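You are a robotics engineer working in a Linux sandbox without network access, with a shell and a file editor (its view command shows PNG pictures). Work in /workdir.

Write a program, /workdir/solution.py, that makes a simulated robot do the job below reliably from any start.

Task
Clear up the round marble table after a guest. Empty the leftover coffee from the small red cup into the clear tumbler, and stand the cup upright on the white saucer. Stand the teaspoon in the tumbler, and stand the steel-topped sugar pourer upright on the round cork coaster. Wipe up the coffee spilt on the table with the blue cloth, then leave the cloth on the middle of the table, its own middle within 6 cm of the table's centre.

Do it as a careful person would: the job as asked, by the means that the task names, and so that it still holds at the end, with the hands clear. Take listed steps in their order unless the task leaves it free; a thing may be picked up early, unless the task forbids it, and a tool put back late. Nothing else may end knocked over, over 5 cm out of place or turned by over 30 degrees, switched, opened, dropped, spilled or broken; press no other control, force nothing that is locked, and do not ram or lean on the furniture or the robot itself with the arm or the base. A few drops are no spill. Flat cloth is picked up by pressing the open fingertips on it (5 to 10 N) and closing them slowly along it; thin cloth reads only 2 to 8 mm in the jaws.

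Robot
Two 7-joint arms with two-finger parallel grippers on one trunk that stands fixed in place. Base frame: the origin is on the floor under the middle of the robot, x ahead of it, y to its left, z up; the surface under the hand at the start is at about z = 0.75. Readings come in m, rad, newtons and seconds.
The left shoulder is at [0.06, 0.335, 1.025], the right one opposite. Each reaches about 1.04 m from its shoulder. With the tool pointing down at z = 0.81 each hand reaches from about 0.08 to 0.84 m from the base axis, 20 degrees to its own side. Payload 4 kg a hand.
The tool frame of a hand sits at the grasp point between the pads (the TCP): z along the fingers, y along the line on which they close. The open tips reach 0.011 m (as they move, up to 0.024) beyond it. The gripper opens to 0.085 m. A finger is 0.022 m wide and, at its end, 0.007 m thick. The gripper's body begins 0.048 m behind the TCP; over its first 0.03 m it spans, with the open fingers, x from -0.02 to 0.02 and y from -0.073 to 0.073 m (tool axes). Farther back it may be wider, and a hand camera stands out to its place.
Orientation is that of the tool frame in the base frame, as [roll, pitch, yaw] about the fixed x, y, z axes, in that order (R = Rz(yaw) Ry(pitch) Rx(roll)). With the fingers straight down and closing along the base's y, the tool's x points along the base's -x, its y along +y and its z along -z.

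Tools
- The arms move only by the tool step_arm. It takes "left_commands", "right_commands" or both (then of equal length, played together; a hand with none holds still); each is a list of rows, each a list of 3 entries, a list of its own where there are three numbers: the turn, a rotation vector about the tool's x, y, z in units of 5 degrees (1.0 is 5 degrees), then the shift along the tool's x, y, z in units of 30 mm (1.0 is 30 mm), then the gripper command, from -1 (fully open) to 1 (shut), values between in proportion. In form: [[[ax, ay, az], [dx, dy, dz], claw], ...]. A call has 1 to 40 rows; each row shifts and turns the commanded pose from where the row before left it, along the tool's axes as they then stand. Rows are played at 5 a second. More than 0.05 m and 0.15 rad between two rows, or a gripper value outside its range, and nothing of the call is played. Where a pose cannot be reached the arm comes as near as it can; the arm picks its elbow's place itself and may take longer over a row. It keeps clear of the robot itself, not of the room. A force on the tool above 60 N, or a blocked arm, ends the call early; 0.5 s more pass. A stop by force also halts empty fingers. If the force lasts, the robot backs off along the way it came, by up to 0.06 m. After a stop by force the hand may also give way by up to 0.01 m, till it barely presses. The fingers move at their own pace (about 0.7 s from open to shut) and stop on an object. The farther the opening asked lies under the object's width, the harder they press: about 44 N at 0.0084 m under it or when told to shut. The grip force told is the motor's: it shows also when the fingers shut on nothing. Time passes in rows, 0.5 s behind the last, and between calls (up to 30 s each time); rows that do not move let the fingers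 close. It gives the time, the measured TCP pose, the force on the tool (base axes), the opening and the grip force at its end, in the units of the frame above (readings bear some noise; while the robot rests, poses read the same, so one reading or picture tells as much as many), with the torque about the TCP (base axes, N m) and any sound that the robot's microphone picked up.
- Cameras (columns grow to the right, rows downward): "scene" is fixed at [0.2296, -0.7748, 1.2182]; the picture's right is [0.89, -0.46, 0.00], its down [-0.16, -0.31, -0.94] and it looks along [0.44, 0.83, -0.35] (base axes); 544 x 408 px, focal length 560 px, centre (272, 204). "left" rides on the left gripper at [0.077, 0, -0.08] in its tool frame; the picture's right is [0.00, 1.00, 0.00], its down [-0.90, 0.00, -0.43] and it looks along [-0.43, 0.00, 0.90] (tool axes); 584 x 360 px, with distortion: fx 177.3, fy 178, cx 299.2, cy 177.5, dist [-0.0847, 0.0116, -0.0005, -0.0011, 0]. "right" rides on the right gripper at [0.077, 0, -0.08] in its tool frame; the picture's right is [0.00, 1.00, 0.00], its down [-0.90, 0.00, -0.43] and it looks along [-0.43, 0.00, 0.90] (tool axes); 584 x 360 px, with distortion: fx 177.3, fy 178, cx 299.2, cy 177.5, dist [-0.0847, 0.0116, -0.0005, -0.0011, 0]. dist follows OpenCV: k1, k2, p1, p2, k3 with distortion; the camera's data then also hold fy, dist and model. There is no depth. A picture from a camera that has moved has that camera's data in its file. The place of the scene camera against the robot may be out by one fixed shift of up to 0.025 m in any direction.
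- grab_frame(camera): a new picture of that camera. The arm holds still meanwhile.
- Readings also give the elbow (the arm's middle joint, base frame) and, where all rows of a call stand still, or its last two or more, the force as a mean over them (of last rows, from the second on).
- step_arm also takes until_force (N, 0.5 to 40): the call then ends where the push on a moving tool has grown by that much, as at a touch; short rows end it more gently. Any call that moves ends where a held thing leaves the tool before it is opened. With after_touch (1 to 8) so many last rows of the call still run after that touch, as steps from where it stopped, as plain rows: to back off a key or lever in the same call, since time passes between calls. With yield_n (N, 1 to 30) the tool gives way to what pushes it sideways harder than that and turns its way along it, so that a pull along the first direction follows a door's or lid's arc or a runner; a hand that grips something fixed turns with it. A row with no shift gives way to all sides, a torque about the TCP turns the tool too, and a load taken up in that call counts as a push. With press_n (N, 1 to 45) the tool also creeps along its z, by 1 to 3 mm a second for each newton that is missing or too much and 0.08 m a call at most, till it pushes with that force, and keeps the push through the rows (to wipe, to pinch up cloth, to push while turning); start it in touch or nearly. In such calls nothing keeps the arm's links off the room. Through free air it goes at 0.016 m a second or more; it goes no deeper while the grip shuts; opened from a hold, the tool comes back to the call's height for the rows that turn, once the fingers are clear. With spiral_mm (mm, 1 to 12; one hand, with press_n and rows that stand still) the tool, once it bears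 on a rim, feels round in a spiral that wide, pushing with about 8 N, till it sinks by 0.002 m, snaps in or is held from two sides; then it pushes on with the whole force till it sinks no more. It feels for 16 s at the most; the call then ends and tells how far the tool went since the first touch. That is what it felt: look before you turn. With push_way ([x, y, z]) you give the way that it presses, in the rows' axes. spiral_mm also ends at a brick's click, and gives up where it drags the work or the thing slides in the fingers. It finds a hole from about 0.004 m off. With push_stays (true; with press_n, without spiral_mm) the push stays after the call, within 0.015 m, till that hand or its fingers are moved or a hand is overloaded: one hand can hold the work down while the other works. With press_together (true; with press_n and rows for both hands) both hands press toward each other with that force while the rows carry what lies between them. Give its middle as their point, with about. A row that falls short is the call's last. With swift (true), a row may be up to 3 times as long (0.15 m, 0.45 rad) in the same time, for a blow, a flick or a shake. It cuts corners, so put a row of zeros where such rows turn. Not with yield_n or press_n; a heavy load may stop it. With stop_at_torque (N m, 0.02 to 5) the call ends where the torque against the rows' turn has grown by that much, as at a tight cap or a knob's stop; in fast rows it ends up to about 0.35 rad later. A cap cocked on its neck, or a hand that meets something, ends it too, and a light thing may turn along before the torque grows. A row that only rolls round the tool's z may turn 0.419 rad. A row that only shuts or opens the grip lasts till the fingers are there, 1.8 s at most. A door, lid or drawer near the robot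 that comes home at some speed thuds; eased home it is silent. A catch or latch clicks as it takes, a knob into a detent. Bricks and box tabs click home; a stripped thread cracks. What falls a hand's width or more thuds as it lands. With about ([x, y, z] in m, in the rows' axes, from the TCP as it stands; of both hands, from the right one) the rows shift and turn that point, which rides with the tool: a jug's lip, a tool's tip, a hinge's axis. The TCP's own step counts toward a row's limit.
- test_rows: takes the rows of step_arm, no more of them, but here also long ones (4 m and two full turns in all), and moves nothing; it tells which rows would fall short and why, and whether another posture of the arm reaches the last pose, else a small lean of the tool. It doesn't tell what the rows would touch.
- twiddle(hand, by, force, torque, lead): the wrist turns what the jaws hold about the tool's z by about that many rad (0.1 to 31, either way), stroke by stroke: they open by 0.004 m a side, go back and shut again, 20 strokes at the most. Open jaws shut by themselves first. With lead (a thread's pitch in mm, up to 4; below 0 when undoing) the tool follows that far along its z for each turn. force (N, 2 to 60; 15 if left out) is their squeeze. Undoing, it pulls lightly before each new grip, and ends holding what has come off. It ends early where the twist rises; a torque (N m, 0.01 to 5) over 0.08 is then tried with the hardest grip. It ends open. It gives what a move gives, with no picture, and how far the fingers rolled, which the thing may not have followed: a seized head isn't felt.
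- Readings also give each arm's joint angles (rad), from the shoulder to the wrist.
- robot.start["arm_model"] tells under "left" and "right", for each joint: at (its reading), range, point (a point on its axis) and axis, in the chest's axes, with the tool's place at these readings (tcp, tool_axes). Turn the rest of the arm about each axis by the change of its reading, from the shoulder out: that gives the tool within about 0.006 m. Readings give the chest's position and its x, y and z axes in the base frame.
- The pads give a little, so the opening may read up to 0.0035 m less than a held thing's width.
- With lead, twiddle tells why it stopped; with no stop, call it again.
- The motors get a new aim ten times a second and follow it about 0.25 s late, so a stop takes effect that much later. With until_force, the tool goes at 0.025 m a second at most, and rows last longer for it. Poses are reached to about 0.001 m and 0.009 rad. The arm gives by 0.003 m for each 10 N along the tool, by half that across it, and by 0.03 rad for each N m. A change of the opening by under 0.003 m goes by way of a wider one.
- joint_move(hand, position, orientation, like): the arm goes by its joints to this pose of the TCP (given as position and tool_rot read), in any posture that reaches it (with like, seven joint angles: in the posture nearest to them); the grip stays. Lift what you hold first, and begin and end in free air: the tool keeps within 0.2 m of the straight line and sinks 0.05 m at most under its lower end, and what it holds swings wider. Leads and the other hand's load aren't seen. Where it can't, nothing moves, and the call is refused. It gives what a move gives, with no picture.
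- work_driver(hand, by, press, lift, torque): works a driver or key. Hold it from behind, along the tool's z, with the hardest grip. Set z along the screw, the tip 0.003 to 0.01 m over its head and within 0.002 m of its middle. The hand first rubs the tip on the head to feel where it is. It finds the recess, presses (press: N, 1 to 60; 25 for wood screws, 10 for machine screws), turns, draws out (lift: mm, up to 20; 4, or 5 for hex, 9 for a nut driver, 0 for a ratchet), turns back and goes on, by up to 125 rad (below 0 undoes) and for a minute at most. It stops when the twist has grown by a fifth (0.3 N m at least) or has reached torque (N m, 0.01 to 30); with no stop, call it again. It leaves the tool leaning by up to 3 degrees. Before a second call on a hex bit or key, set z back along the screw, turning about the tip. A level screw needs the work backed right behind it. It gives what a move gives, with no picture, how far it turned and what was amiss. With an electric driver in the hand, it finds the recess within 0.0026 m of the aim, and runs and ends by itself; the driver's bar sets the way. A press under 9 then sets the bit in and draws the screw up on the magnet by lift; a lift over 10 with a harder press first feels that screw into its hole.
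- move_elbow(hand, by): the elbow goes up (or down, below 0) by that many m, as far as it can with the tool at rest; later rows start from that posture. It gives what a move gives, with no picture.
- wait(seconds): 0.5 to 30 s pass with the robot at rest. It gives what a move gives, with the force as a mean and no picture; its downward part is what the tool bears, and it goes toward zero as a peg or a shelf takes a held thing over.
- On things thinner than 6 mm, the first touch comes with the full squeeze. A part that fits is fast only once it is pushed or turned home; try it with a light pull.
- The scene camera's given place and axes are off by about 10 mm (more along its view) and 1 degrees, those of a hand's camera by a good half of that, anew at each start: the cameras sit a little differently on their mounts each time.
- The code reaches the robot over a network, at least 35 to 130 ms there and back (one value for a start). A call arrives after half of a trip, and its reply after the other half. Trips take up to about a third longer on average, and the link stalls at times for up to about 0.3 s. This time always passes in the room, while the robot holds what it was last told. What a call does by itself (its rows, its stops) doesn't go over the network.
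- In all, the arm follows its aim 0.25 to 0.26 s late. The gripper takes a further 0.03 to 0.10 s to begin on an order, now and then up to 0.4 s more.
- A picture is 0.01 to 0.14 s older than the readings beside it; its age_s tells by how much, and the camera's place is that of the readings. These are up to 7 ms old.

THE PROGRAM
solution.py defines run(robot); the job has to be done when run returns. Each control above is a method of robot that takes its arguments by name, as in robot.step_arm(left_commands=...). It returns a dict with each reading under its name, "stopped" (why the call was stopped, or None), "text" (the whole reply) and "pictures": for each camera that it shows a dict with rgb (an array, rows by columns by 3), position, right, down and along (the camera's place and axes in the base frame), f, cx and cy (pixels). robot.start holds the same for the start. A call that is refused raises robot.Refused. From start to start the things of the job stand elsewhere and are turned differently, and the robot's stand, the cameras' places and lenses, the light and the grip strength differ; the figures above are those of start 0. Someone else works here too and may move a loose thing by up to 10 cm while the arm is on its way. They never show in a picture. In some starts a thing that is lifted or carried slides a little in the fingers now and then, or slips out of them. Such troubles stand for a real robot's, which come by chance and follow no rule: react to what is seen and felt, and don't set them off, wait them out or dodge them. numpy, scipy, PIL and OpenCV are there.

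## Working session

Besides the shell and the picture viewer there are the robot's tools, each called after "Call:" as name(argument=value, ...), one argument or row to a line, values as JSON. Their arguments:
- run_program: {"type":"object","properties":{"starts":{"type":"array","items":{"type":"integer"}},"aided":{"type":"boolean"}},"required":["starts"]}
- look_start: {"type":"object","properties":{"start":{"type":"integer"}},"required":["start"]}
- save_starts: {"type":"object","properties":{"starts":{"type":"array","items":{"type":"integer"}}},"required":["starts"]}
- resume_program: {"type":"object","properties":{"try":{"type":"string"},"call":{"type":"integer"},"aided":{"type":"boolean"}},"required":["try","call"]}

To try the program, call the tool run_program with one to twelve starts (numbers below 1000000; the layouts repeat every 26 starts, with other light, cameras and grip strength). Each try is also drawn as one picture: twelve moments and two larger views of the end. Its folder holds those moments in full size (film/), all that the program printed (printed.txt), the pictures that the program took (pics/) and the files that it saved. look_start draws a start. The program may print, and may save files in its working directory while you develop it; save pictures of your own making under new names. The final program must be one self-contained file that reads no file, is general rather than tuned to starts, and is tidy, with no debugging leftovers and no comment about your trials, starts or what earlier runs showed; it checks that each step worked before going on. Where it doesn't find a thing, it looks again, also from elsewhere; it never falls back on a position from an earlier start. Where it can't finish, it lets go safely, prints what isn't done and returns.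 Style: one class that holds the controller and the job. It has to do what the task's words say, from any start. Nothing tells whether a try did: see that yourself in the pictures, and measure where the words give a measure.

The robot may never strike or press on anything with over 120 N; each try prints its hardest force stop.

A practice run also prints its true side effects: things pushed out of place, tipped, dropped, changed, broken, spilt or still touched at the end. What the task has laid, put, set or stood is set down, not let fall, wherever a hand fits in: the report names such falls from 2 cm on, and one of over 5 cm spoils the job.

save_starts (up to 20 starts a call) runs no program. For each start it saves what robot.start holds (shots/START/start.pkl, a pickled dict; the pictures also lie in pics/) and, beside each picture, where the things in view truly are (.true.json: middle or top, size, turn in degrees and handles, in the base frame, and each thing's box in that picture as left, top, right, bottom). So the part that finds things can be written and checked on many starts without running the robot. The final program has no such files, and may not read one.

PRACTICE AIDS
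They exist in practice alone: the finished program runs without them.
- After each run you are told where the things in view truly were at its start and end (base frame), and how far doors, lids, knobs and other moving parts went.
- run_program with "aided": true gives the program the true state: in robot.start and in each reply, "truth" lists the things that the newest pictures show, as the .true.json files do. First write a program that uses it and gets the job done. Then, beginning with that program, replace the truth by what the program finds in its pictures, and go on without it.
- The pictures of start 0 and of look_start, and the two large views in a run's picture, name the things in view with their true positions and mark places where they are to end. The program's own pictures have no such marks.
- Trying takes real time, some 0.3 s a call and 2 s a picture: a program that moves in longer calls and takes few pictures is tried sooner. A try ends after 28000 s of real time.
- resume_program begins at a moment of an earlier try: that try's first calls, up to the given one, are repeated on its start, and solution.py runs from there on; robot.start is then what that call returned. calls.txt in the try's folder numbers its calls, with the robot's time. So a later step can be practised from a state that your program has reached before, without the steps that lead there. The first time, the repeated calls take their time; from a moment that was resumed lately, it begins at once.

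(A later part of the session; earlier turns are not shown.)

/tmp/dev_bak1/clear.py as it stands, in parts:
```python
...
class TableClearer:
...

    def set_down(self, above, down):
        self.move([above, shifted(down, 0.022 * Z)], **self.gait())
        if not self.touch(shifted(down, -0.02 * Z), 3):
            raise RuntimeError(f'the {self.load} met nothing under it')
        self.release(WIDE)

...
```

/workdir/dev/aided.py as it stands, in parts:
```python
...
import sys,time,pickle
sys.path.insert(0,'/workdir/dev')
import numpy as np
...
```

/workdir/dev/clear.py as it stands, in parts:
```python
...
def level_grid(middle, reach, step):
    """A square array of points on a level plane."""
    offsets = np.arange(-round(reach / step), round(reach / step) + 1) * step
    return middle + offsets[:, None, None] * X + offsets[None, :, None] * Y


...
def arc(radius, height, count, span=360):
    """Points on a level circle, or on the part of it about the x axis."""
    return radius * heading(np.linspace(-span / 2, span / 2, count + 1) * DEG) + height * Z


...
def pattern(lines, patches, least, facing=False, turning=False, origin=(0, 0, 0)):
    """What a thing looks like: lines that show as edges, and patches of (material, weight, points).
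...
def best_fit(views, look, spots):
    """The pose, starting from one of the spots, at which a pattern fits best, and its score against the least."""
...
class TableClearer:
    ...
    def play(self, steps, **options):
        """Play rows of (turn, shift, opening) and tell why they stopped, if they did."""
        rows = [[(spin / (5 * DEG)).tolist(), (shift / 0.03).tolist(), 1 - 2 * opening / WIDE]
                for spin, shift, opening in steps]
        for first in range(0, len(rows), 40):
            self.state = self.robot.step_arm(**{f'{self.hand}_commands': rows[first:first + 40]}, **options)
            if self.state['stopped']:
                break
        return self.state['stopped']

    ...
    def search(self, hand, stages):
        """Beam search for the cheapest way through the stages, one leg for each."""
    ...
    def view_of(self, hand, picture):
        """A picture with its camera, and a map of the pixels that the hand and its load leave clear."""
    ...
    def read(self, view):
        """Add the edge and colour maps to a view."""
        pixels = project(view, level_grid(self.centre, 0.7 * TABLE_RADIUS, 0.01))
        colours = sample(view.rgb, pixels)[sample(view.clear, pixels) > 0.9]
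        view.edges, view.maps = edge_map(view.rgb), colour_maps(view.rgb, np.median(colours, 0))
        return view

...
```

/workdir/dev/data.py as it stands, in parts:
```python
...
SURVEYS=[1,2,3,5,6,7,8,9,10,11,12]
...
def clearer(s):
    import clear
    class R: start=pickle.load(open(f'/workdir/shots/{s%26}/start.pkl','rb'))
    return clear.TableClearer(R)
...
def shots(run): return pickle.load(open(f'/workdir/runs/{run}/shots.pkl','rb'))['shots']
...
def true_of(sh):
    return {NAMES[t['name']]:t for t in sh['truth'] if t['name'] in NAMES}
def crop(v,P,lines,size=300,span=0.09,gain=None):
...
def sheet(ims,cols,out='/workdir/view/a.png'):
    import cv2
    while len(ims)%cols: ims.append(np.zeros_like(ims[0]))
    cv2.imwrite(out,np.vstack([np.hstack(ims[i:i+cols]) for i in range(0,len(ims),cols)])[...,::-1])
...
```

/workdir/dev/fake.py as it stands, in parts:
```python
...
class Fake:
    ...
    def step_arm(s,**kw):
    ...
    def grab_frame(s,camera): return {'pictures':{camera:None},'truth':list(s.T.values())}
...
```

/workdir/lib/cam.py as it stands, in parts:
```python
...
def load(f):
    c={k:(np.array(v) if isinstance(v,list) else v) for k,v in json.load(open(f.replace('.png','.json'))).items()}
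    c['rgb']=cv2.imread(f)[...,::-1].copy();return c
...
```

Call:
run_program(
  starts=[1,2,5,7],
  aided=true,
)

```text
start 1: the program ran to its end; ended at 295 s after 107 calls; force stops 0; side effects: none; picture: runs/012_start1/film.png
truly, at the start (base frame, m): espresso cup middle [0.55, -0.228, 0.778], turned -134.0 degrees; tumbler middle [0.407, -0.092, 0.796], turned -21.0 degrees; saucer middle [0.829, -0.15, 0.76], turned 91.0 degrees; teaspoon middle [0.625, 0.014, 0.757], turned 165.0 degrees; sugar pourer middle [0.776, 0.341, 0.817], turned 20.0 degrees; coaster middle [0.676, 0.219, 0.753], turned -173.0 degrees; microfibre cloth middle [0.476, 0.247, 0.757]; round marble table top [0.653, 0.1, 0.75], turned -90.0 degrees
truly, at the end (base frame, m): espresso cup middle [0.828, -0.16, 0.784], turned -119.0 degrees; tumbler middle [0.407, -0.092, 0.796], turned -21.0 degrees; saucer middle [0.829, -0.15, 0.76], turned 91.0 degrees; teaspoon middle [0.403, -0.08, 0.817], turned -60.0 degrees; sugar pourer middle [0.679, 0.22, 0.823], turned 5.0 degrees; coaster middle [0.676, 0.219, 0.753], turned -173.0 degrees; microfibre cloth middle [0.663, 0.077, 0.774]; round marble table top [0.653, 0.1, 0.75], turned -90.0 degrees
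The table is cleared.
cpu 64 s

start 2: the program ran to its end; ended at 318 s after 122 calls; force stops 0; side effects: none; picture: runs/012_start2/film.png
truly, at the start (base frame, m): espresso cup middle [0.634, -0.175, 0.778], turned -125.0 degrees; tumbler middle [0.518, 0.043, 0.796], turned -151.0 degrees; saucer middle [0.685, -0.026, 0.76], turned -176.0 degrees; teaspoon middle [0.484, -0.103, 0.757], turned 137.0 degrees; sugar pourer middle [0.785, 0.439, 0.817], turned -5.0 degrees; coaster middle [0.723, 0.198, 0.753], turned -50.0 degrees; microfibre cloth middle [0.476, 0.247, 0.757]; round marble table top [0.653, 0.1, 0.75], turned -90.0 degrees
truly, at the end (base frame, m): espresso cup middle [0.691, -0.036, 0.784], turned -71.0 degrees; tumbler middle [0.518, 0.043, 0.796], turned -151.0 degrees; saucer middle [0.685, -0.026, 0.76], turned -176.0 degrees; teaspoon middle [0.515, 0.055, 0.817], turned -78.0 degrees; sugar pourer middle [0.723, 0.2, 0.823], turned -45.0 degrees; coaster middle [0.723, 0.198, 0.753], turned -50.0 degrees; microfibre cloth middle [0.627, 0.13, 0.774]; round marble table top [0.653, 0.1, 0.75], turned -90.0 degrees
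Trouble: the fingers missed the spoon.
The table is cleared.
cpu 68 s

start 5: the program ran to its end; ended at 351 s after 132 calls; force stops 0; side effects: none; picture: runs/012_start5/film.png
truly, at the start (base frame, m): espresso cup middle [0.548, -0.243, 0.778], turned -56.0 degrees; tumbler middle [0.513, 0.018, 0.796], turned -85.0 degrees; saucer middle [0.801, -0.217, 0.76], turned -104.0 degrees; teaspoon middle [0.515, -0.073, 0.757], turned -10.0 degrees; sugar pourer middle [0.77, 0.341, 0.817], turned -176.0 degrees; coaster middle [0.843, 0.247, 0.753], turned -3.0 degrees; microfibre cloth middle [0.476, 0.197, 0.757]; round marble table top [0.653, 0.05, 0.75], turned -90.0 degrees
truly, at the end (base frame, m): espresso cup middle [0.808, -0.224, 0.784], turned -113.0 degrees; tumbler middle [0.513, 0.018, 0.796], turned -85.0 degrees; saucer middle [0.801, -0.217, 0.76], turned -104.0 degrees; teaspoon middle [0.503, 0.03, 0.818], turned -78.0 degrees; sugar pourer middle [0.845, 0.246, 0.823], turned -176.0 degrees; coaster middle [0.843, 0.247, 0.753], turned -3.0 degrees; microfibre cloth middle [0.651, 0.056, 0.772]; round marble table top [0.653, 0.05, 0.75], turned -90.0 degrees
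Trouble: the spoon is not in the fingers.
The table is cleared.
cpu 72 s

start 7: the program ran to its end; ended at 295 s after 114 calls; force stops 0; side effects: none; picture: runs/012_start7/film.png
truly, at the start (base frame, m): espresso cup middle [0.626, -0.133, 0.778], turned -77.0 degrees; tumbler middle [0.59, 0.043, 0.796], turned 18.0 degrees; saucer middle [0.819, -0.134, 0.76], turned 68.0 degrees; teaspoon middle [0.443, -0.135, 0.757], turned 6.0 degrees; sugar pourer middle [0.721, 0.448, 0.817], turned -17.0 degrees; coaster middle [0.67, 0.285, 0.753], turned 114.0 degrees; microfibre cloth middle [0.476, 0.247, 0.757]; round marble table top [0.653, 0.1, 0.75], turned -90.0 degrees
truly, at the end (base frame, m): espresso cup middle [0.821, -0.143, 0.784], turned -117.0 degrees; tumbler middle [0.59, 0.043, 0.796], turned 18.0 degrees; saucer middle [0.819, -0.134, 0.76], turned 68.0 degrees; teaspoon middle [0.59, 0.056, 0.817], turned -76.0 degrees; sugar pourer middle [0.672, 0.287, 0.823], turned -37.0 degrees; coaster middle [0.67, 0.285, 0.753], turned 114.0 degrees; microfibre cloth middle [0.685, 0.13, 0.774]; round marble table top [0.653, 0.1, 0.75], turned -90.0 degrees
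Trouble: it found no way there; nothing moved.
The table is cleared.
cpu 64 s
```

```bash
cd /workdir; cat > tools/per.sh <<'E'
#!/bin/bash
# usage: per.sh run... : perception lines
for r in "$@"; do echo "== $r"; grep -E "LOCATE|CONFIRM|UNDIST|EMPTY|STANDS|SPILL|INHAND|TROUBLE|REFUSED|FAILED" /workdir/runs/$r/log.txt | sed "s/'//g; s/  */ /g; s/CONFIRM True |/C/; s/UNDISTURBED True |/U/; s/INHAND/H/; s/ tilt / t/; s/ yaw / y/; s/\. / /g; s/\.\]/]/" | tr '\n' ';' | cut -c1-${W:-2500}; echo; done
E
chmod +x tools/per.sh; tools/per.sh 012_start1 012_start2 012_start5 012_start7
```

```text
== 012_start1
 LOCATE 8 [] | tis [0.898 0.103] 2.09 | tum 1,-1 1.4 | cup 2,-1 y1 1.46/3.46 | pou 1,1 1.4 | clo 6,-3 | coa 1,1 1.81 | sau 5,1 1.4 | spo 1,0 y1 1.46; SPILL 601 [-0.285 -0.041 0 ]; C cup 1,-2 y-0 1.63/5.89; U tum 1,-0 1.52 | cup 1,-2 y-0 1.63/5.89; H cup [-1 1 -1] t0 y-1; C tum 3,-1 1.61; U ; H cup [-1 1 -1] t0 y0; EMPTY True | ; H cup [1 1 4] t2 y0; C sau 4,0 1.55; U ; C cup 1,-2 y-0 1.54/5.87; C spo -2,1 y1 1.52; U ; H spoon [-1 2 0] t0 y-0; C tum 3,-1 1.59; U tum 3,-1 1.59; STANDS [1.53] True | ; C pou -1,2 1.31; U pou -1,2 1.31; H pourer [ 1 -2 0] t0 ; C coa 1,3 1.83; U ; CONFIRM False | pou 1,-2 1.08; LOCATE 3 [] | tis [0.902 0.099] 2.03 | tum 1,-1 1.08 | cup 3,-4 y-106 1.52/2.33 | pou 4,2 1.01 | clo 4,-3 | coa 1,0 1.84; C clo 6,-4 ; U ; LOCATE 6 [] | tis [0.897 0.098] 2.15 | tum 2,-1 1.3 | cup 0,-1 y5 1.47/3.34 | pou 4,-2 0.95 | clo 5,-12 | coa 0,0 1.82 | sau -2,2 1.45; SPILL 0 ;

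== 012_start2
 LOCATE 8 [] | tis [0.897 0.096] 2.1 | tum -1,-1 1.38 | cup 0,-3 y0 1.36/3.66 | pou 3,0 1.24 | clo 5,-3 | coa -1,-0 1.8 | sau 2,1 1.48 | spo 0,0 y1 1.43; SPILL 597 [-0.285 -0.04 0 ]; C cup -0,-3 y-1 1.54/5.82; U cup -0,-3 y-1 1.54/5.82; H cup [-1 1 0] t0 y0; C tum 2,-2 1.61; U ; H cup [-0 2 -0] t0 y0; EMPTY True | ; H cup [0 2 0] t0 y0; C sau 2,-0 1.48; U tum 0,-2 1.15; C cup 2,-2 y-0 1.49/5.67; C spo 1,0 y1 1.48; U cup 0,-2 y13 1.54/4.14; TROUBLE RuntimeError(the fingers missed the spoon); LOCATE 3 [] | tum -0,-2 1.45 | cup 4,-1 y10 1.46/3.65 | sau -3,-1 1.48 | spo 1,1 y4 1.3; C spo 1,-0 y5 1.48; U tum 2,-1 1.57; H spoon [-1 -2 -0] t13 y-2; C tum 1,-2 1.55; U tum 1,-2 1.55 | cup 5,-4 y10 1.45/0.99; STANDS [1.35] True | ; C pou 1,0 1.16; U pou 1,0 1.16; H pourer [ 0 2 -1] t0 ; C coa -0,2 1.83; U tum -2,-1 1.48 | cup 1,-9 y-169 1.23/2.06; CONFIRM False | pou 3,-1 1.18; LOCATE 3 [] | tis [0.897 0.1 ] 2.11 | tum 0,1 1.27 | cup 1,-4 y-1 1.49/1.13 | pou 4,1 1.06 | clo 2,-0 | coa 0,1 1.83 | sau 1,4 1.58; C clo -9,-3 ; U ; LOCATE 6 [] | tis [0.897 0.102] 2.11 | tum -1,-2 1.28 | cup 3,-2 y1 1.33/3.01 | pou 3,-4 1.04 | clo 5,-4 | coa 4,1 1.54 | sau -0,-2 1.57; SPILL 0 ;

== 012_start5
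 LOCATE 8 [] | tis [0.895 0.048] 2.06 | tum -1,0 1.46 | cup 3,-1 y-1 1.41/3.03 | pou 3,0 1.21 | clo 5,-3 | coa -0,-1 1.8 | sau 4,1 1.36 | spo 4,0 y-0 1.4; SPILL 622 [-0.285 -0.04 0 ]; C cup 2,-4 y-0 1.63/5.66; U cup 2,-4 y-0 1.63/5.66; H cup [-1 5 0] t0 y-1; C tum 1,-3 1.69; U ; H cup [-1 7 -0] t3 y3; EMPTY True | ; H cup [ 6 5 -0] t2 y4; C sau 4,-2 1.46; U ; C cup 0,-2 y-0 1.58/5.54; C spo 4,-1 y-1 1.53; U tum 2,-1 1.47; TROUBLE RuntimeError(the spoon is not in the fingers); LOCATE 3 [] | tum 0,-1 1.55 | spo 4,-0 y-0 1.44; C spo 4,-1 y1 1.49; U tum 2,0 1.51; H spoon [-7 1 4] t73 y-11; C tum 1,-2 1.67; U tum 1,-2 1.67; STANDS [1.29] True | ; C pou -1,1 1.36; U pou -1,1 1.36; H pourer [ 2 -0 -0] t0 ; C coa -0,-1 1.81; U tis [0.9 0.052] 1.99; C pou 2,0 1.1; CONFIRM False | clo -10,-5 ; LOCATE 3 [] | tum -0,-0 1.46 | clo 7,-3 ; CONFIRM False | clo -9,-5 ; LOCATE 6 [] | tis [0.898 0.052] 2.12 | tum -0,-0 1.41 | cup 1,-1 y5 1.46/3.2 | pou 4,-1 1.18 | clo 3,-7 | coa -1,-1 1.82 | sau 5,1 1.51; SPILL 0 ;

== 012_start7
 LOCATE 8 [] | tis [0.897 0.104] 2.09 | tum 1,-1 1.43 | cup 3,-1 y1 1.33/3.02 | pou 2,1 1.25 | clo 6,-4 | coa 0,-0 1.82 | sau 5,1 1.41 | spo 3,-1 y0 1.26; SPILL 611 [-0.285 -0.04 0 ]; C cup 3,-2 y-1 1.54/5.88; U tum 2,-0 1.36 | cup 3,-2 y-1 1.54/5.88; H cup [-1 3 -0] t0 y-0; C tum 2,-2 1.61; U ; H cup [ 0 2 -0] t0 y-0; EMPTY True | ; H cup [ 2 2 -0] t0 y-0; C sau 5,0 1.53; U tum -0,1 1.37; C cup 2,-2 y-1 1.46/5.88; C spo 3,-1 y2 1.42; U ; H spoon [-1 3 0] t2 y1; C tum 3,-1 1.5; U tum 3,-1 1.5; STANDS [1.33] True | ;54 joint_move REFUSED it found no way there; nothing moved; TROUBLE Refused(it found no way there; nothing moved); LOCATE 3 [] | tum 3,-4 1.34 | pou -2,4 1.02 | clo 4,-2 | coa 3,-4 1.79; C pou 0,2 1.19; U pou 0,2 1.19; H pourer [ 1 -0 0] t0 ; C coa 1,3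 1.82; U ; CONFIRM False | pou 2,-2 1.11; LOCATE 3 [] | tis [0.897 0.1 ] 2.08 | tum 1,-0 1.36 | pou 5,0 1.05 | clo 4,-5 | coa 0,-1 1.84; C clo -6,-5 ; U ; LOCATE 6 [] | tis [0.898 0.1 ] 2.12 | tum 1,-1 1.29 | cup 1,0 y4 1.4/3.27 | pou 5,0 1.05 | clo 16,-9 | coa -1,0 1.81 | sau 1,0 1.56; SPILL 0 ;
```

View /workdir/runs/012_start2/film.png

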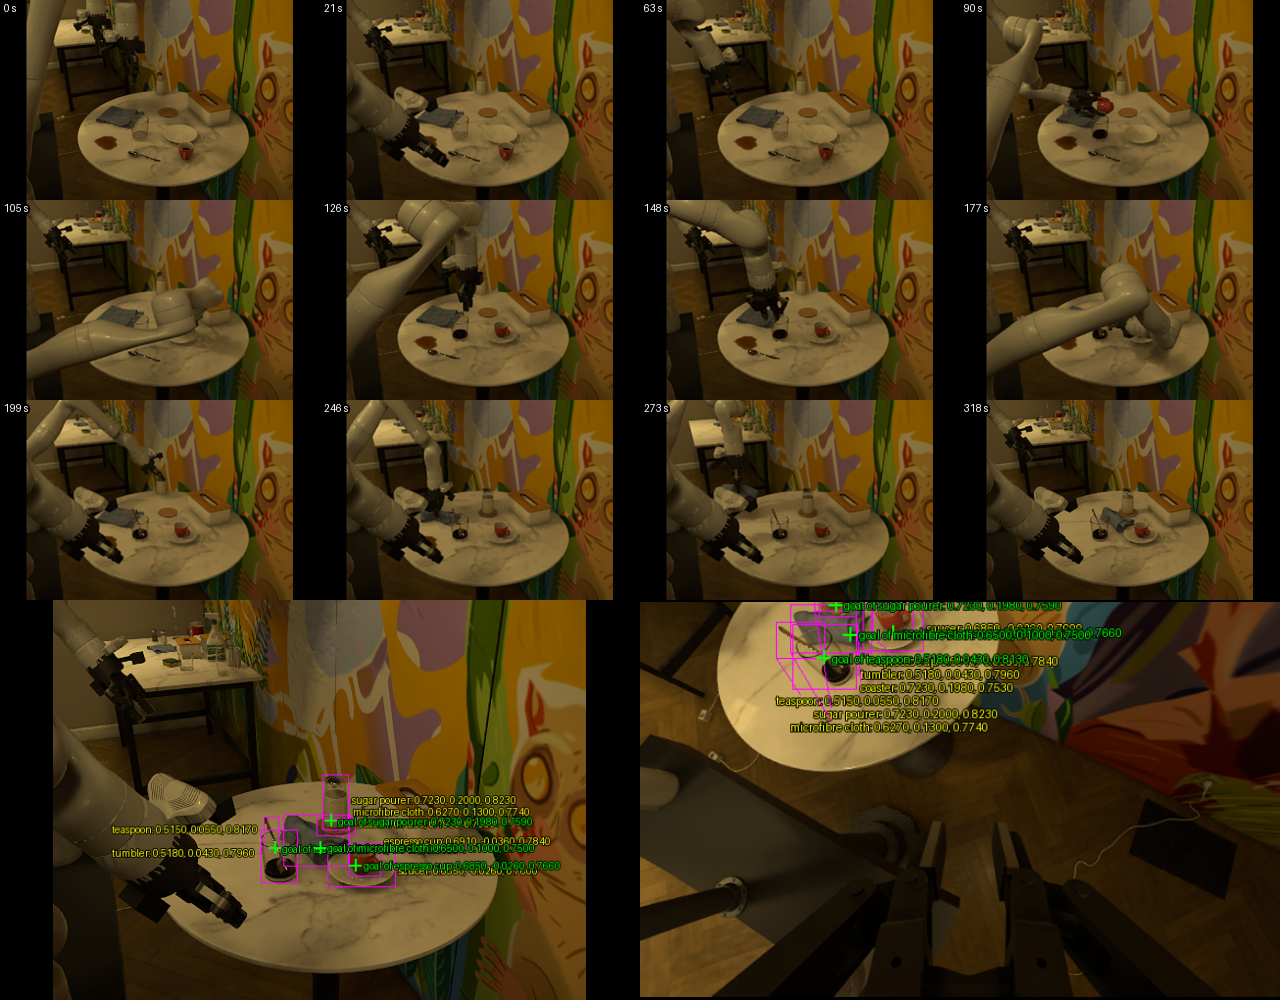

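```bash
cd /workdir; for r in 012_start2 012_start5; do echo == $r; grep -A14 "plan \['grasping_spoon'" runs/$r/log.txt | grep -E "plan|pick_spoon|grip|room" | sed "s/'//g; s/ q \[[^]]*\]//; s/step_arm //; s/play<//; s/ {}//; s/stopped in row.*/TOUCH/" | cut -c1-170; done; grep -B6 -A8 REFUSED runs/012_start7/log.txt | sed "s/'//g; s/step_arm //; s/play<//; s/ {}//" | cut -c1-230
```

```text
== 012_start2
    plan [grasping_spoon, dipping, leaving] right cost 2.53 direct cpu 1.1 [(138, 0), (-15, 73), (-15, 73)]
          room margin {}
37 right 1 set_fingers<approach<pick_spoon t 113.2 p [0.6849, -0.0939, 0.8707] F [0.1, 0.1, 0.2] w 0.0281 0.2  
39 picture right look<look<approach<pick_spoon []
40 right 4 move<pick_spoon t 117.3 p [0.5023, -0.1174, 0.7874] F [-0.3, -0.2, -0.1] w 0.0281 0.1  
41 right 6 touch<pick_spoon {until_force: 3} t 119.1 p [0.5024, -0.1179, 0.7736] F [0.5, -0.2, 0.3] w 0.0281 0.0 TOUCH
42 right 1 pick_spoon<clear_spoon t 119.9 p [0.5023, -0.1179, 0.7736] F [-0.1, -0.3, 0.5] w 0.0281 0.1  
43 right 1 set_fingers<grip<pick_spoon t 121.0 p [0.5024, -0.1179, 0.7738] F [0.5, -0.1, 0.5] w 0.0 21.7  
44 right 1 set_fingers<grip<pick_spoon t 122.2 p [0.5024, -0.1179, 0.7737] F [-0.3, -0.6, 0.8] w 0.0283 0.0  
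    plan [grasping_spoon, dipping, leaving] right cost 2.95 direct cpu 1.6 [(-36, 0), (105, 73), (105, 73)]
          room margin {}
55 right 1 set_fingers<approach<pick_spoon t 148.3 p [0.4118, -0.2059, 1.0188] F [-0.2, 0.1, -1.5] w 0.0279 0.2  
57 picture right look<look<approach<pick_spoon []
58 right 6 move<pick_spoon t 153.6 p [0.4306, -0.0751, 0.7875] F [0.1, 0.0, -0.2] w 0.0279 0.0  
59 right 6 touch<pick_spoon {until_force: 3} t 155.3 p [0.4321, -0.0769, 0.7736] F [0.3, -0.6, 0.9] w 0.0278 0.1 TOUCH
60 right 1 pick_spoon<clear_spoon t 156.0 p [0.4318, -0.0754, 0.7735] F [0.8, 0.0, -0.1] w 0.0279 0.0  
61 right 1 set_fingers<grip<pick_spoon t 157.2 p [0.4318, -0.0761, 0.7743] F [0.1, 0.0, -0.4] w 0.0079 27.2  
62 right 8 move<pick_spoon t 159.3 p [0.4333, -0.077, 0.8641] F [0.3, 0.4, -1.0] w 0.0079 27.9  
    plan [dipping, leaving] right cost 2.21 direct cpu 0.1 [(105, 73), (105, 73)]
          room margin {}
== 012_start5
    plan [grasping_spoon, dipping, leaving] right cost 8.24 direct cpu 1.3 [(80, 14), (105, 74), (105, 74)]
          room {tumbler: 8} margin
38 right 1 set_fingers<approach<pick_spoon t 117.7 p [0.756, -0.266, 0.8727] F [0.0, 0.0, 0.0] w 0.028 0.1  
40 picture right look<look<approach<pick_spoon []
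41 right 6 move<pick_spoon t 125.1 p [0.4937, -0.0767, 0.7906] F [-0.3, -0.6, 0.3] w 0.028 0.0  
42 right 7 touch<pick_spoon {until_force: 3} t 126.6 p [0.4922, -0.0764, 0.7776] F [-1.7, 1.0, 0.7] w 0.028 0.0 TOUCH
43 right 1 set_fingers<pick_spoon<clear_spoon t 127.6 p [0.4923, -0.0764, 0.7776] F [0.2, -0.6, -0.6] w 0.0139 0.0  
44 right 2 touch<pick_spoon {until_force: 3} t 128.6 p [0.4925, -0.0766, 0.7763] F [-0.6, 0.6, 0.8] w 0.0139 0.0 TOUCH
45 right 1 pick_spoon<clear_spoon t 129.4 p [0.4926, -0.0766, 0.7763] F [1.1, -1.3, 0.1] w 0.0139 0.1  
46 right 1 set_fingers<grip<pick_spoon t 130.5 p [0.4926, -0.0766, 0.7764] F [-0.1, 0.1, 0.5] w 0.0078 36.6  
47 right 8 move<pick_spoon t 133.0 p [0.4884, -0.0985, 0.8633] F [-1.1, 0.2, -0.3] w 0.0 27.8 TOUCH
    plan [grasping_spoon, dipping, leaving] right cost 6.03 direct cpu 1.6 [(85, 14), (105, 74), (105, 74)]
          room {tumbler: 19} margin
59 right 1 set_fingers<approach<pick_spoon t 164.3 p [0.4433, -0.1971, 1.0199] F [-0.3, -0.3, 0.2] w 0.028 0.0  
61 picture right look<look<approach<pick_spoon []
62 right 6 move<pick_spoon t 170.2 p [0.4828, -0.0854, 0.7868] F [0.1, 0.1, 0.6] w 0.028 0.1  
63 right 6 touch<pick_spoon {until_force: 3} t 171.6 p [0.4807, -0.0821, 0.7775] F [0.2, 0.9, 1.6] w 0.028 0.0 TOUCH
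64 right 1 set_fingers<pick_spoon<clear_spoon t 172.6 p [0.481, -0.0836, 0.7772] F [-0.2, -0.2, 0.3] w 0.0136 0.0  
65 right 2 touch<pick_spoon {until_force: 3} t 173.6 p [0.4806, -0.0832, 0.7761] F [0.0, -0.2, 0.4] w 0.0136 0.0 TOUCH
66 right 1 pick_spoon<clear_spoon t 174.4 p [0.4796, -0.0826, 0.7775] F [0.4, 0.1, -0.8] w 0.0136 0.0  
67 right 1 set_fingers<grip<pick_spoon t 175.6 p [0.4797, -0.0827, 0.7765] F [-0.3, 0.1, 0.5] w 0.0026 31.2  
68 right 8 move<pick_spoon t 177.7 p [0.4787, -0.1043, 0.8655] F [-1.1, -0.4, -0.3] w 0.0026 31.2  
    plan [dipping, leaving] right cost 2.17 direct cpu 0.1 [(106, 73), (106, 73)]
51 right 9 move<release t 147.5 p [0.6168, -0.0486, 0.8832] F [-0.7, 0.3, 0.2] w 0.0278 0.0 q [-0.4   1.48 -1.13  1.04 -0.11  1.19  1.81]  
52 picture right look<look<clear_spoon<work [(teaspoon, [0.59, 0.056, 0.817], -76.0, 54)]
    STANDS [1.33] True | 
    plan [grasping_round, seating, leaving] left cost 2.19 direct cpu 3.1 [(-48, 40), (-68, 40), (-68, 40)]
          room margin {}
53 right 3 swing<rest t 152.8 p [0.6154, -0.0486, 1.0008] F [0.4, -0.4, -0.2] w 0.0278 0.0 q [-0.41  1.31 -1.18  1.04 -0.18  1.25  1.67]  
54 joint_move REFUSED it found no way there; nothing moved
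    TROUBLE Refused(it found no way there; nothing moved)
55 right 1 get_clear<safely t 153.7 p [0.6153, -0.0486, 1.0007] F [0.7, -0.1, 0.3] w 0.0278 0.0 q [-0.41  1.31 -1.18  1.04 -0.18  1.25  1.67]  
56 right 1 set_fingers<get_clear<safely t 155.1 p [0.6153, -0.0486, 1.0008] F [-0.1, -0.4, 0.2] w 0.0848 0.1 q [-0.41  1.3  -1.18  1.04 -0.18  1.25  1.67]  
    plan [viewing] right cost 20.18 direct cpu 0.1 [(105, 73)]
          room margin {}
57 right 1 move<look_at t 155.9 p [0.6154, -0.0486, 1.0008] F [0.1, -0.8, 0.7] w 0.0848 0.1 q [-0.41  1.31 -1.18  1.04 -0.18  1.25  1.67]  
58 picture right look<look<look_at<look_round []
    plan [viewing] right cost 20.18 direct cpu 0.1 [(105, 73)]
```

```bash
cd /workdir; grep -A34 REFUSED runs/012_start7/log.txt | tail -26 | grep -v "room\|picture" | sed "s/'//g; s/step_arm //; s/play<//; s/ {}//; s/F \[[^]]*\]//" | cut -c1-170; cat > solution.py <<'E'
import numpy as np
def run(robot):
    def tell(w,r):
        g=robot.grab_frame(camera='right');t=[t for t in g['truth'] if t['name']=='teaspoon'][0]
        print(w,r['right_gripper_width'],r['right_gripper_force'],r['right_position'],r['right_wrist_force'],t['centre'],t['yaw'],t['tilt'],t['foot_top_z'])
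    def go(w,n=1,dz=0): return robot.step_arm(right_commands=[[[0,0,0],[0,0,dz/.03],1-2*w/.085]]*n)
    tell('start',robot.start)
    for w in (.016,.010,.006,.002,0): tell(w,go(w))
    for k in range(4):
        go(.028);tell('shut',go(0))
E
```

```text
59 right 1 move<look_at t 157.0 p [0.6154, -0.0486, 1.0008]  w 0.0848 0.0 q [-0.41  1.3  -1.18  1.04 -0.18  1.25  1.67]  
    plan [viewing] right cost 20.18 direct cpu 0.1 [(105, 73)]
61 right 1 move<look_at t 158.0 p [0.6154, -0.0486, 1.0008]  w 0.0848 0.1 q [-0.41  1.3  -1.18  1.04 -0.18  1.25  1.67]  
    LOCATE 3 [] | tum 3,-4 1.34 | pou -2,4 1.02 | clo 4,-2  | coa 3,-4 1.79
    plan [grasping_round, seating, leaving] left cost 2.19 direct cpu 3.1 [(-48, 40), (-68, 40), (-68, 40)]
63 joint_move right 0 swing<rest<use<begin t 168.2 p [0.3006, -0.4199, 1.0496]  w 0.0848 0.2 q [ 0.76 -0.88  0.79  2.26  0.41  1.    0.3 ]  
64 left 1 set_fingers<approach<pick_round t 168.9 p [0.2999, 0.4201, 1.0503]  w 0.0852 0.1 q [ 0.76 -0.89  0.79  2.26  0.41  1.    0.3 ]  
65 left 11 move<approach t 172.5 p [0.6729, 0.5028, 0.9339]  w 0.0852 0.1 q [ 1.98 -1.25  1.66  1.3   0.73  1.07  0.85]  
    CONFIRM True | pou 0,2 1.19
    UNDISTURBED True | pou 0,2 1.19
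67 left 2 move<pick_round t 173.7 p [0.6955, 0.4759, 0.8964]  w 0.0852 0.0 q [ 2.04 -1.29  1.71  1.31  0.77  0.98  0.82]  
68 left 14 touch<pick_round {until_force: 4} t 177.1 p [0.7202, 0.4527, 0.8567]  w 0.0852 0.0 q [ 2.11 -1.35  1.76  1.29  0.82  0.91  0.81]  
69 left 1 set_fingers<grip<pick_round t 178.7 p [0.7202, 0.4526, 0.8571]  w 0.0584 20.0 q [ 2.12 -1.35  1.76  1.29  0.81  0.92  0.81]  
    plan [seating, leaving] left cost 1.29 direct cpu 0.1 [(-68, 40), (-68, 40)]
70 left 10 move<approach t 182.3 p [0.6066, 0.4495, 0.9226]  w 0.0584 19.8 q [ 1.96 -1.3   1.58  1.38  0.71  1.24  1.07]  
    INHAND pourer [ 1. -0.  0.] tilt 0 
    CONFIRM True | coa 1,3 1.82
    UNDISTURBED True | 
```

Call:
resume_program(
  try="012_start2",
  call=42,
  aided=true,
)

```text
start 2: the program ran to its end; ended at 136 s after 23 calls; force stops 0; side effects: none; picture: runs/013_start2/film.png
truly, at the start (base frame, m): espresso cup middle [0.634, -0.175, 0.778], turned -125.0 degrees; tumbler middle [0.518, 0.043, 0.796], turned -151.0 degrees; saucer middle [0.685, -0.026, 0.76], turned -176.0 degrees; teaspoon middle [0.484, -0.103, 0.757], turned 137.0 degrees; sugar pourer middle [0.785, 0.439, 0.817], turned -5.0 degrees; coaster middle [0.723, 0.198, 0.753], turned -50.0 degrees; microfibre cloth middle [0.476, 0.247, 0.757]; round marble table top [0.653, 0.1, 0.75], turned -90.0 degrees
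truly, at the end (base frame, m): espresso cup middle [0.691, -0.036, 0.784], turned -71.0 degrees; tumbler middle [0.518, 0.043, 0.796], turned -151.0 degrees; saucer middle [0.685, -0.026, 0.76], turned -176.0 degrees; teaspoon middle [0.411, -0.063, 0.757], turned 140.0 degrees; sugar pourer middle [0.785, 0.439, 0.817], turned -5.0 degrees; coaster middle [0.723, 0.198, 0.753], turned -50.0 degrees; microfibre cloth middle [0.476, 0.247, 0.757]; round marble table top [0.653, 0.1, 0.75], turned -90.0 degrees
start 0.0277 0.0 [0.5023, -0.1186, 0.7736] [0.4, 0.4, 0.7] [0.411, -0.063, 0.757] 140.0 13 [0.747, 0.768]
0.016 0.0164 0.5 [0.5023, -0.1186, 0.7741] [0.3, -0.6, 1.5] [0.411, -0.063, 0.757] 140.0 13 [0.747, 0.768]
0.01 0.0104 0.2 [0.5021, -0.1187, 0.7742] [0.1, -0.9, 0.9] [0.411, -0.063, 0.757] 140.0 13 [0.747, 0.768]
0.006 0.0068 0.0 [0.5021, -0.1186, 0.7742] [-0.3, 0.0, 0.5] [0.411, -0.063, 0.757] 140.0 13 [0.747, 0.768]
0.002 0.0019 0.0 [0.5021, -0.1187, 0.7742] [0.0, 0.1, 0.3] [0.411, -0.063, 0.757] 140.0 13 [0.747, 0.768]
0 0.0001 22.4 [0.5021, -0.1186, 0.7742] [-0.2, 0.2, -0.3] [0.411, -0.063, 0.757] 140.0 13 [0.747, 0.768]
shut 0.0002 22.4 [0.5021, -0.1186, 0.7742] [-0.3, -0.3, -0.5] [0.411, -0.063, 0.757] 140.0 13 [0.747, 0.768]
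shut 0.0 22.4 [0.5021, -0.1186, 0.7742] [-0.2, -0.5, 0.3] [0.411, -0.063, 0.757] 140.0 13 [0.747, 0.768]
shut 0.0001 22.8 [0.5021, -0.1186, 0.7742] [0.4, -0.1, 0.2] [0.411, -0.063, 0.757] 140.0 13 [0.747, 0.768]
shut 0.0 22.6 [0.5021, -0.1186, 0.7742] [-0.4, 0.1, -0.2] [0.411, -0.063, 0.757] 140.0 13 [0.747, 0.768]
```

```bash
cd /workdir; export OMP_NUM_THREADS=1; cat >> dev/data.py <<'E'
def replay(run):
    """(index, shot, clearer set to that moment, view, truth so far)"""
    import re
    j=clearer(int(re.search(r'start(\d+)',run)[1])%13);T={}
    for i,x in enumerate(shots(run)):
        if x['truth']: T.update(true_of(x))
        if x['camera']=='scene': continue
        j.centre=x['centre'];j.state=x['state'];j.load=x['load'];j.hold=x['hold'];j.hand=x['hand'];j.things=dict(x['things'])
        if 'mounts' in x: j.mounts=x['mounts']
        elif int(run[9:]) in SURVEYS: j.mounts=pickle.load(open('/tmp/cal.pkl','rb'))[int(run[9:])][1]
        yield i,x,j,(lambda:j.read(j.view_of(x['camera'],x['pic']))),T
E
cat > /tmp/t9.py <<'E'
import sys;sys.path.insert(0,'/workdir/dev')
from data import *
from clear import *
from aided import frame_of
ims=[];best=[]
for run in ('010_start5','010_start9','012_start1','012_start2','012_start5','012_start7'):
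    for i,x,j,V,T in replay(run):
        if (x['load']=='pourer' and 'set_down' not in x['who']) or ('pourer' in x['who'] and 'grip' in x['who']) or ('pick_round' in x['who'] and j.hand=='left' and run>'011'):
            j.load=None;v=V();t=T['pourer'];P=np.array([*t['centre'][:2],t['foot_top_z'][0]])
            S={}
            for r in (.026,.027,.028,.029,.03,.031):
                for z in (.108,.112,.116,.12,.124):
                    f,m=best_fit([v],pattern([arc(r,z,32)],[('plain',0,arc(.01,.13,4))],1),level_grid(P,.004,.002).reshape(-1,3));S[r,z]=m
            k=max(S,key=S.get);print(run,i,k,round(S[k],2),round(S[.028,.12],2),round(S[.028,.116],2))
            ims.append(crop(v,P+.12*Z,[arc(.028,.12,32)+P],240,.06))
sheet(ims,6)
E
python /tmp/t9.py
```

```text
010_start5 17 (0.029, 0.12) 0.89 0.78 0.57
010_start5 18 (0.026, 0.108) 0.57 0.47 0.42
010_start9 17 (0.029, 0.12) 0.88 0.78 0.61
010_start9 18 (0.026, 0.108) 0.65 0.42 0.31
012_start1 14 (0.029, 0.116) 0.81 0.81 0.79
012_start1 15 (0.026, 0.108) 0.69 0.59 0.52
012_start2 18 (0.029, 0.116) 0.62 0.6 0.56
012_start2 19 (0.026, 0.108) 0.53 0.45 0.48
012_start5 18 (0.031, 0.108) 0.76 0.69 0.6
012_start5 19 (0.027, 0.108) 0.6 0.56 0.5
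012_start7 17 (0.029, 0.124) 0.74 0.71 0.68
012_start7 18 (0.026, 0.108) 0.63 0.55 0.57
```

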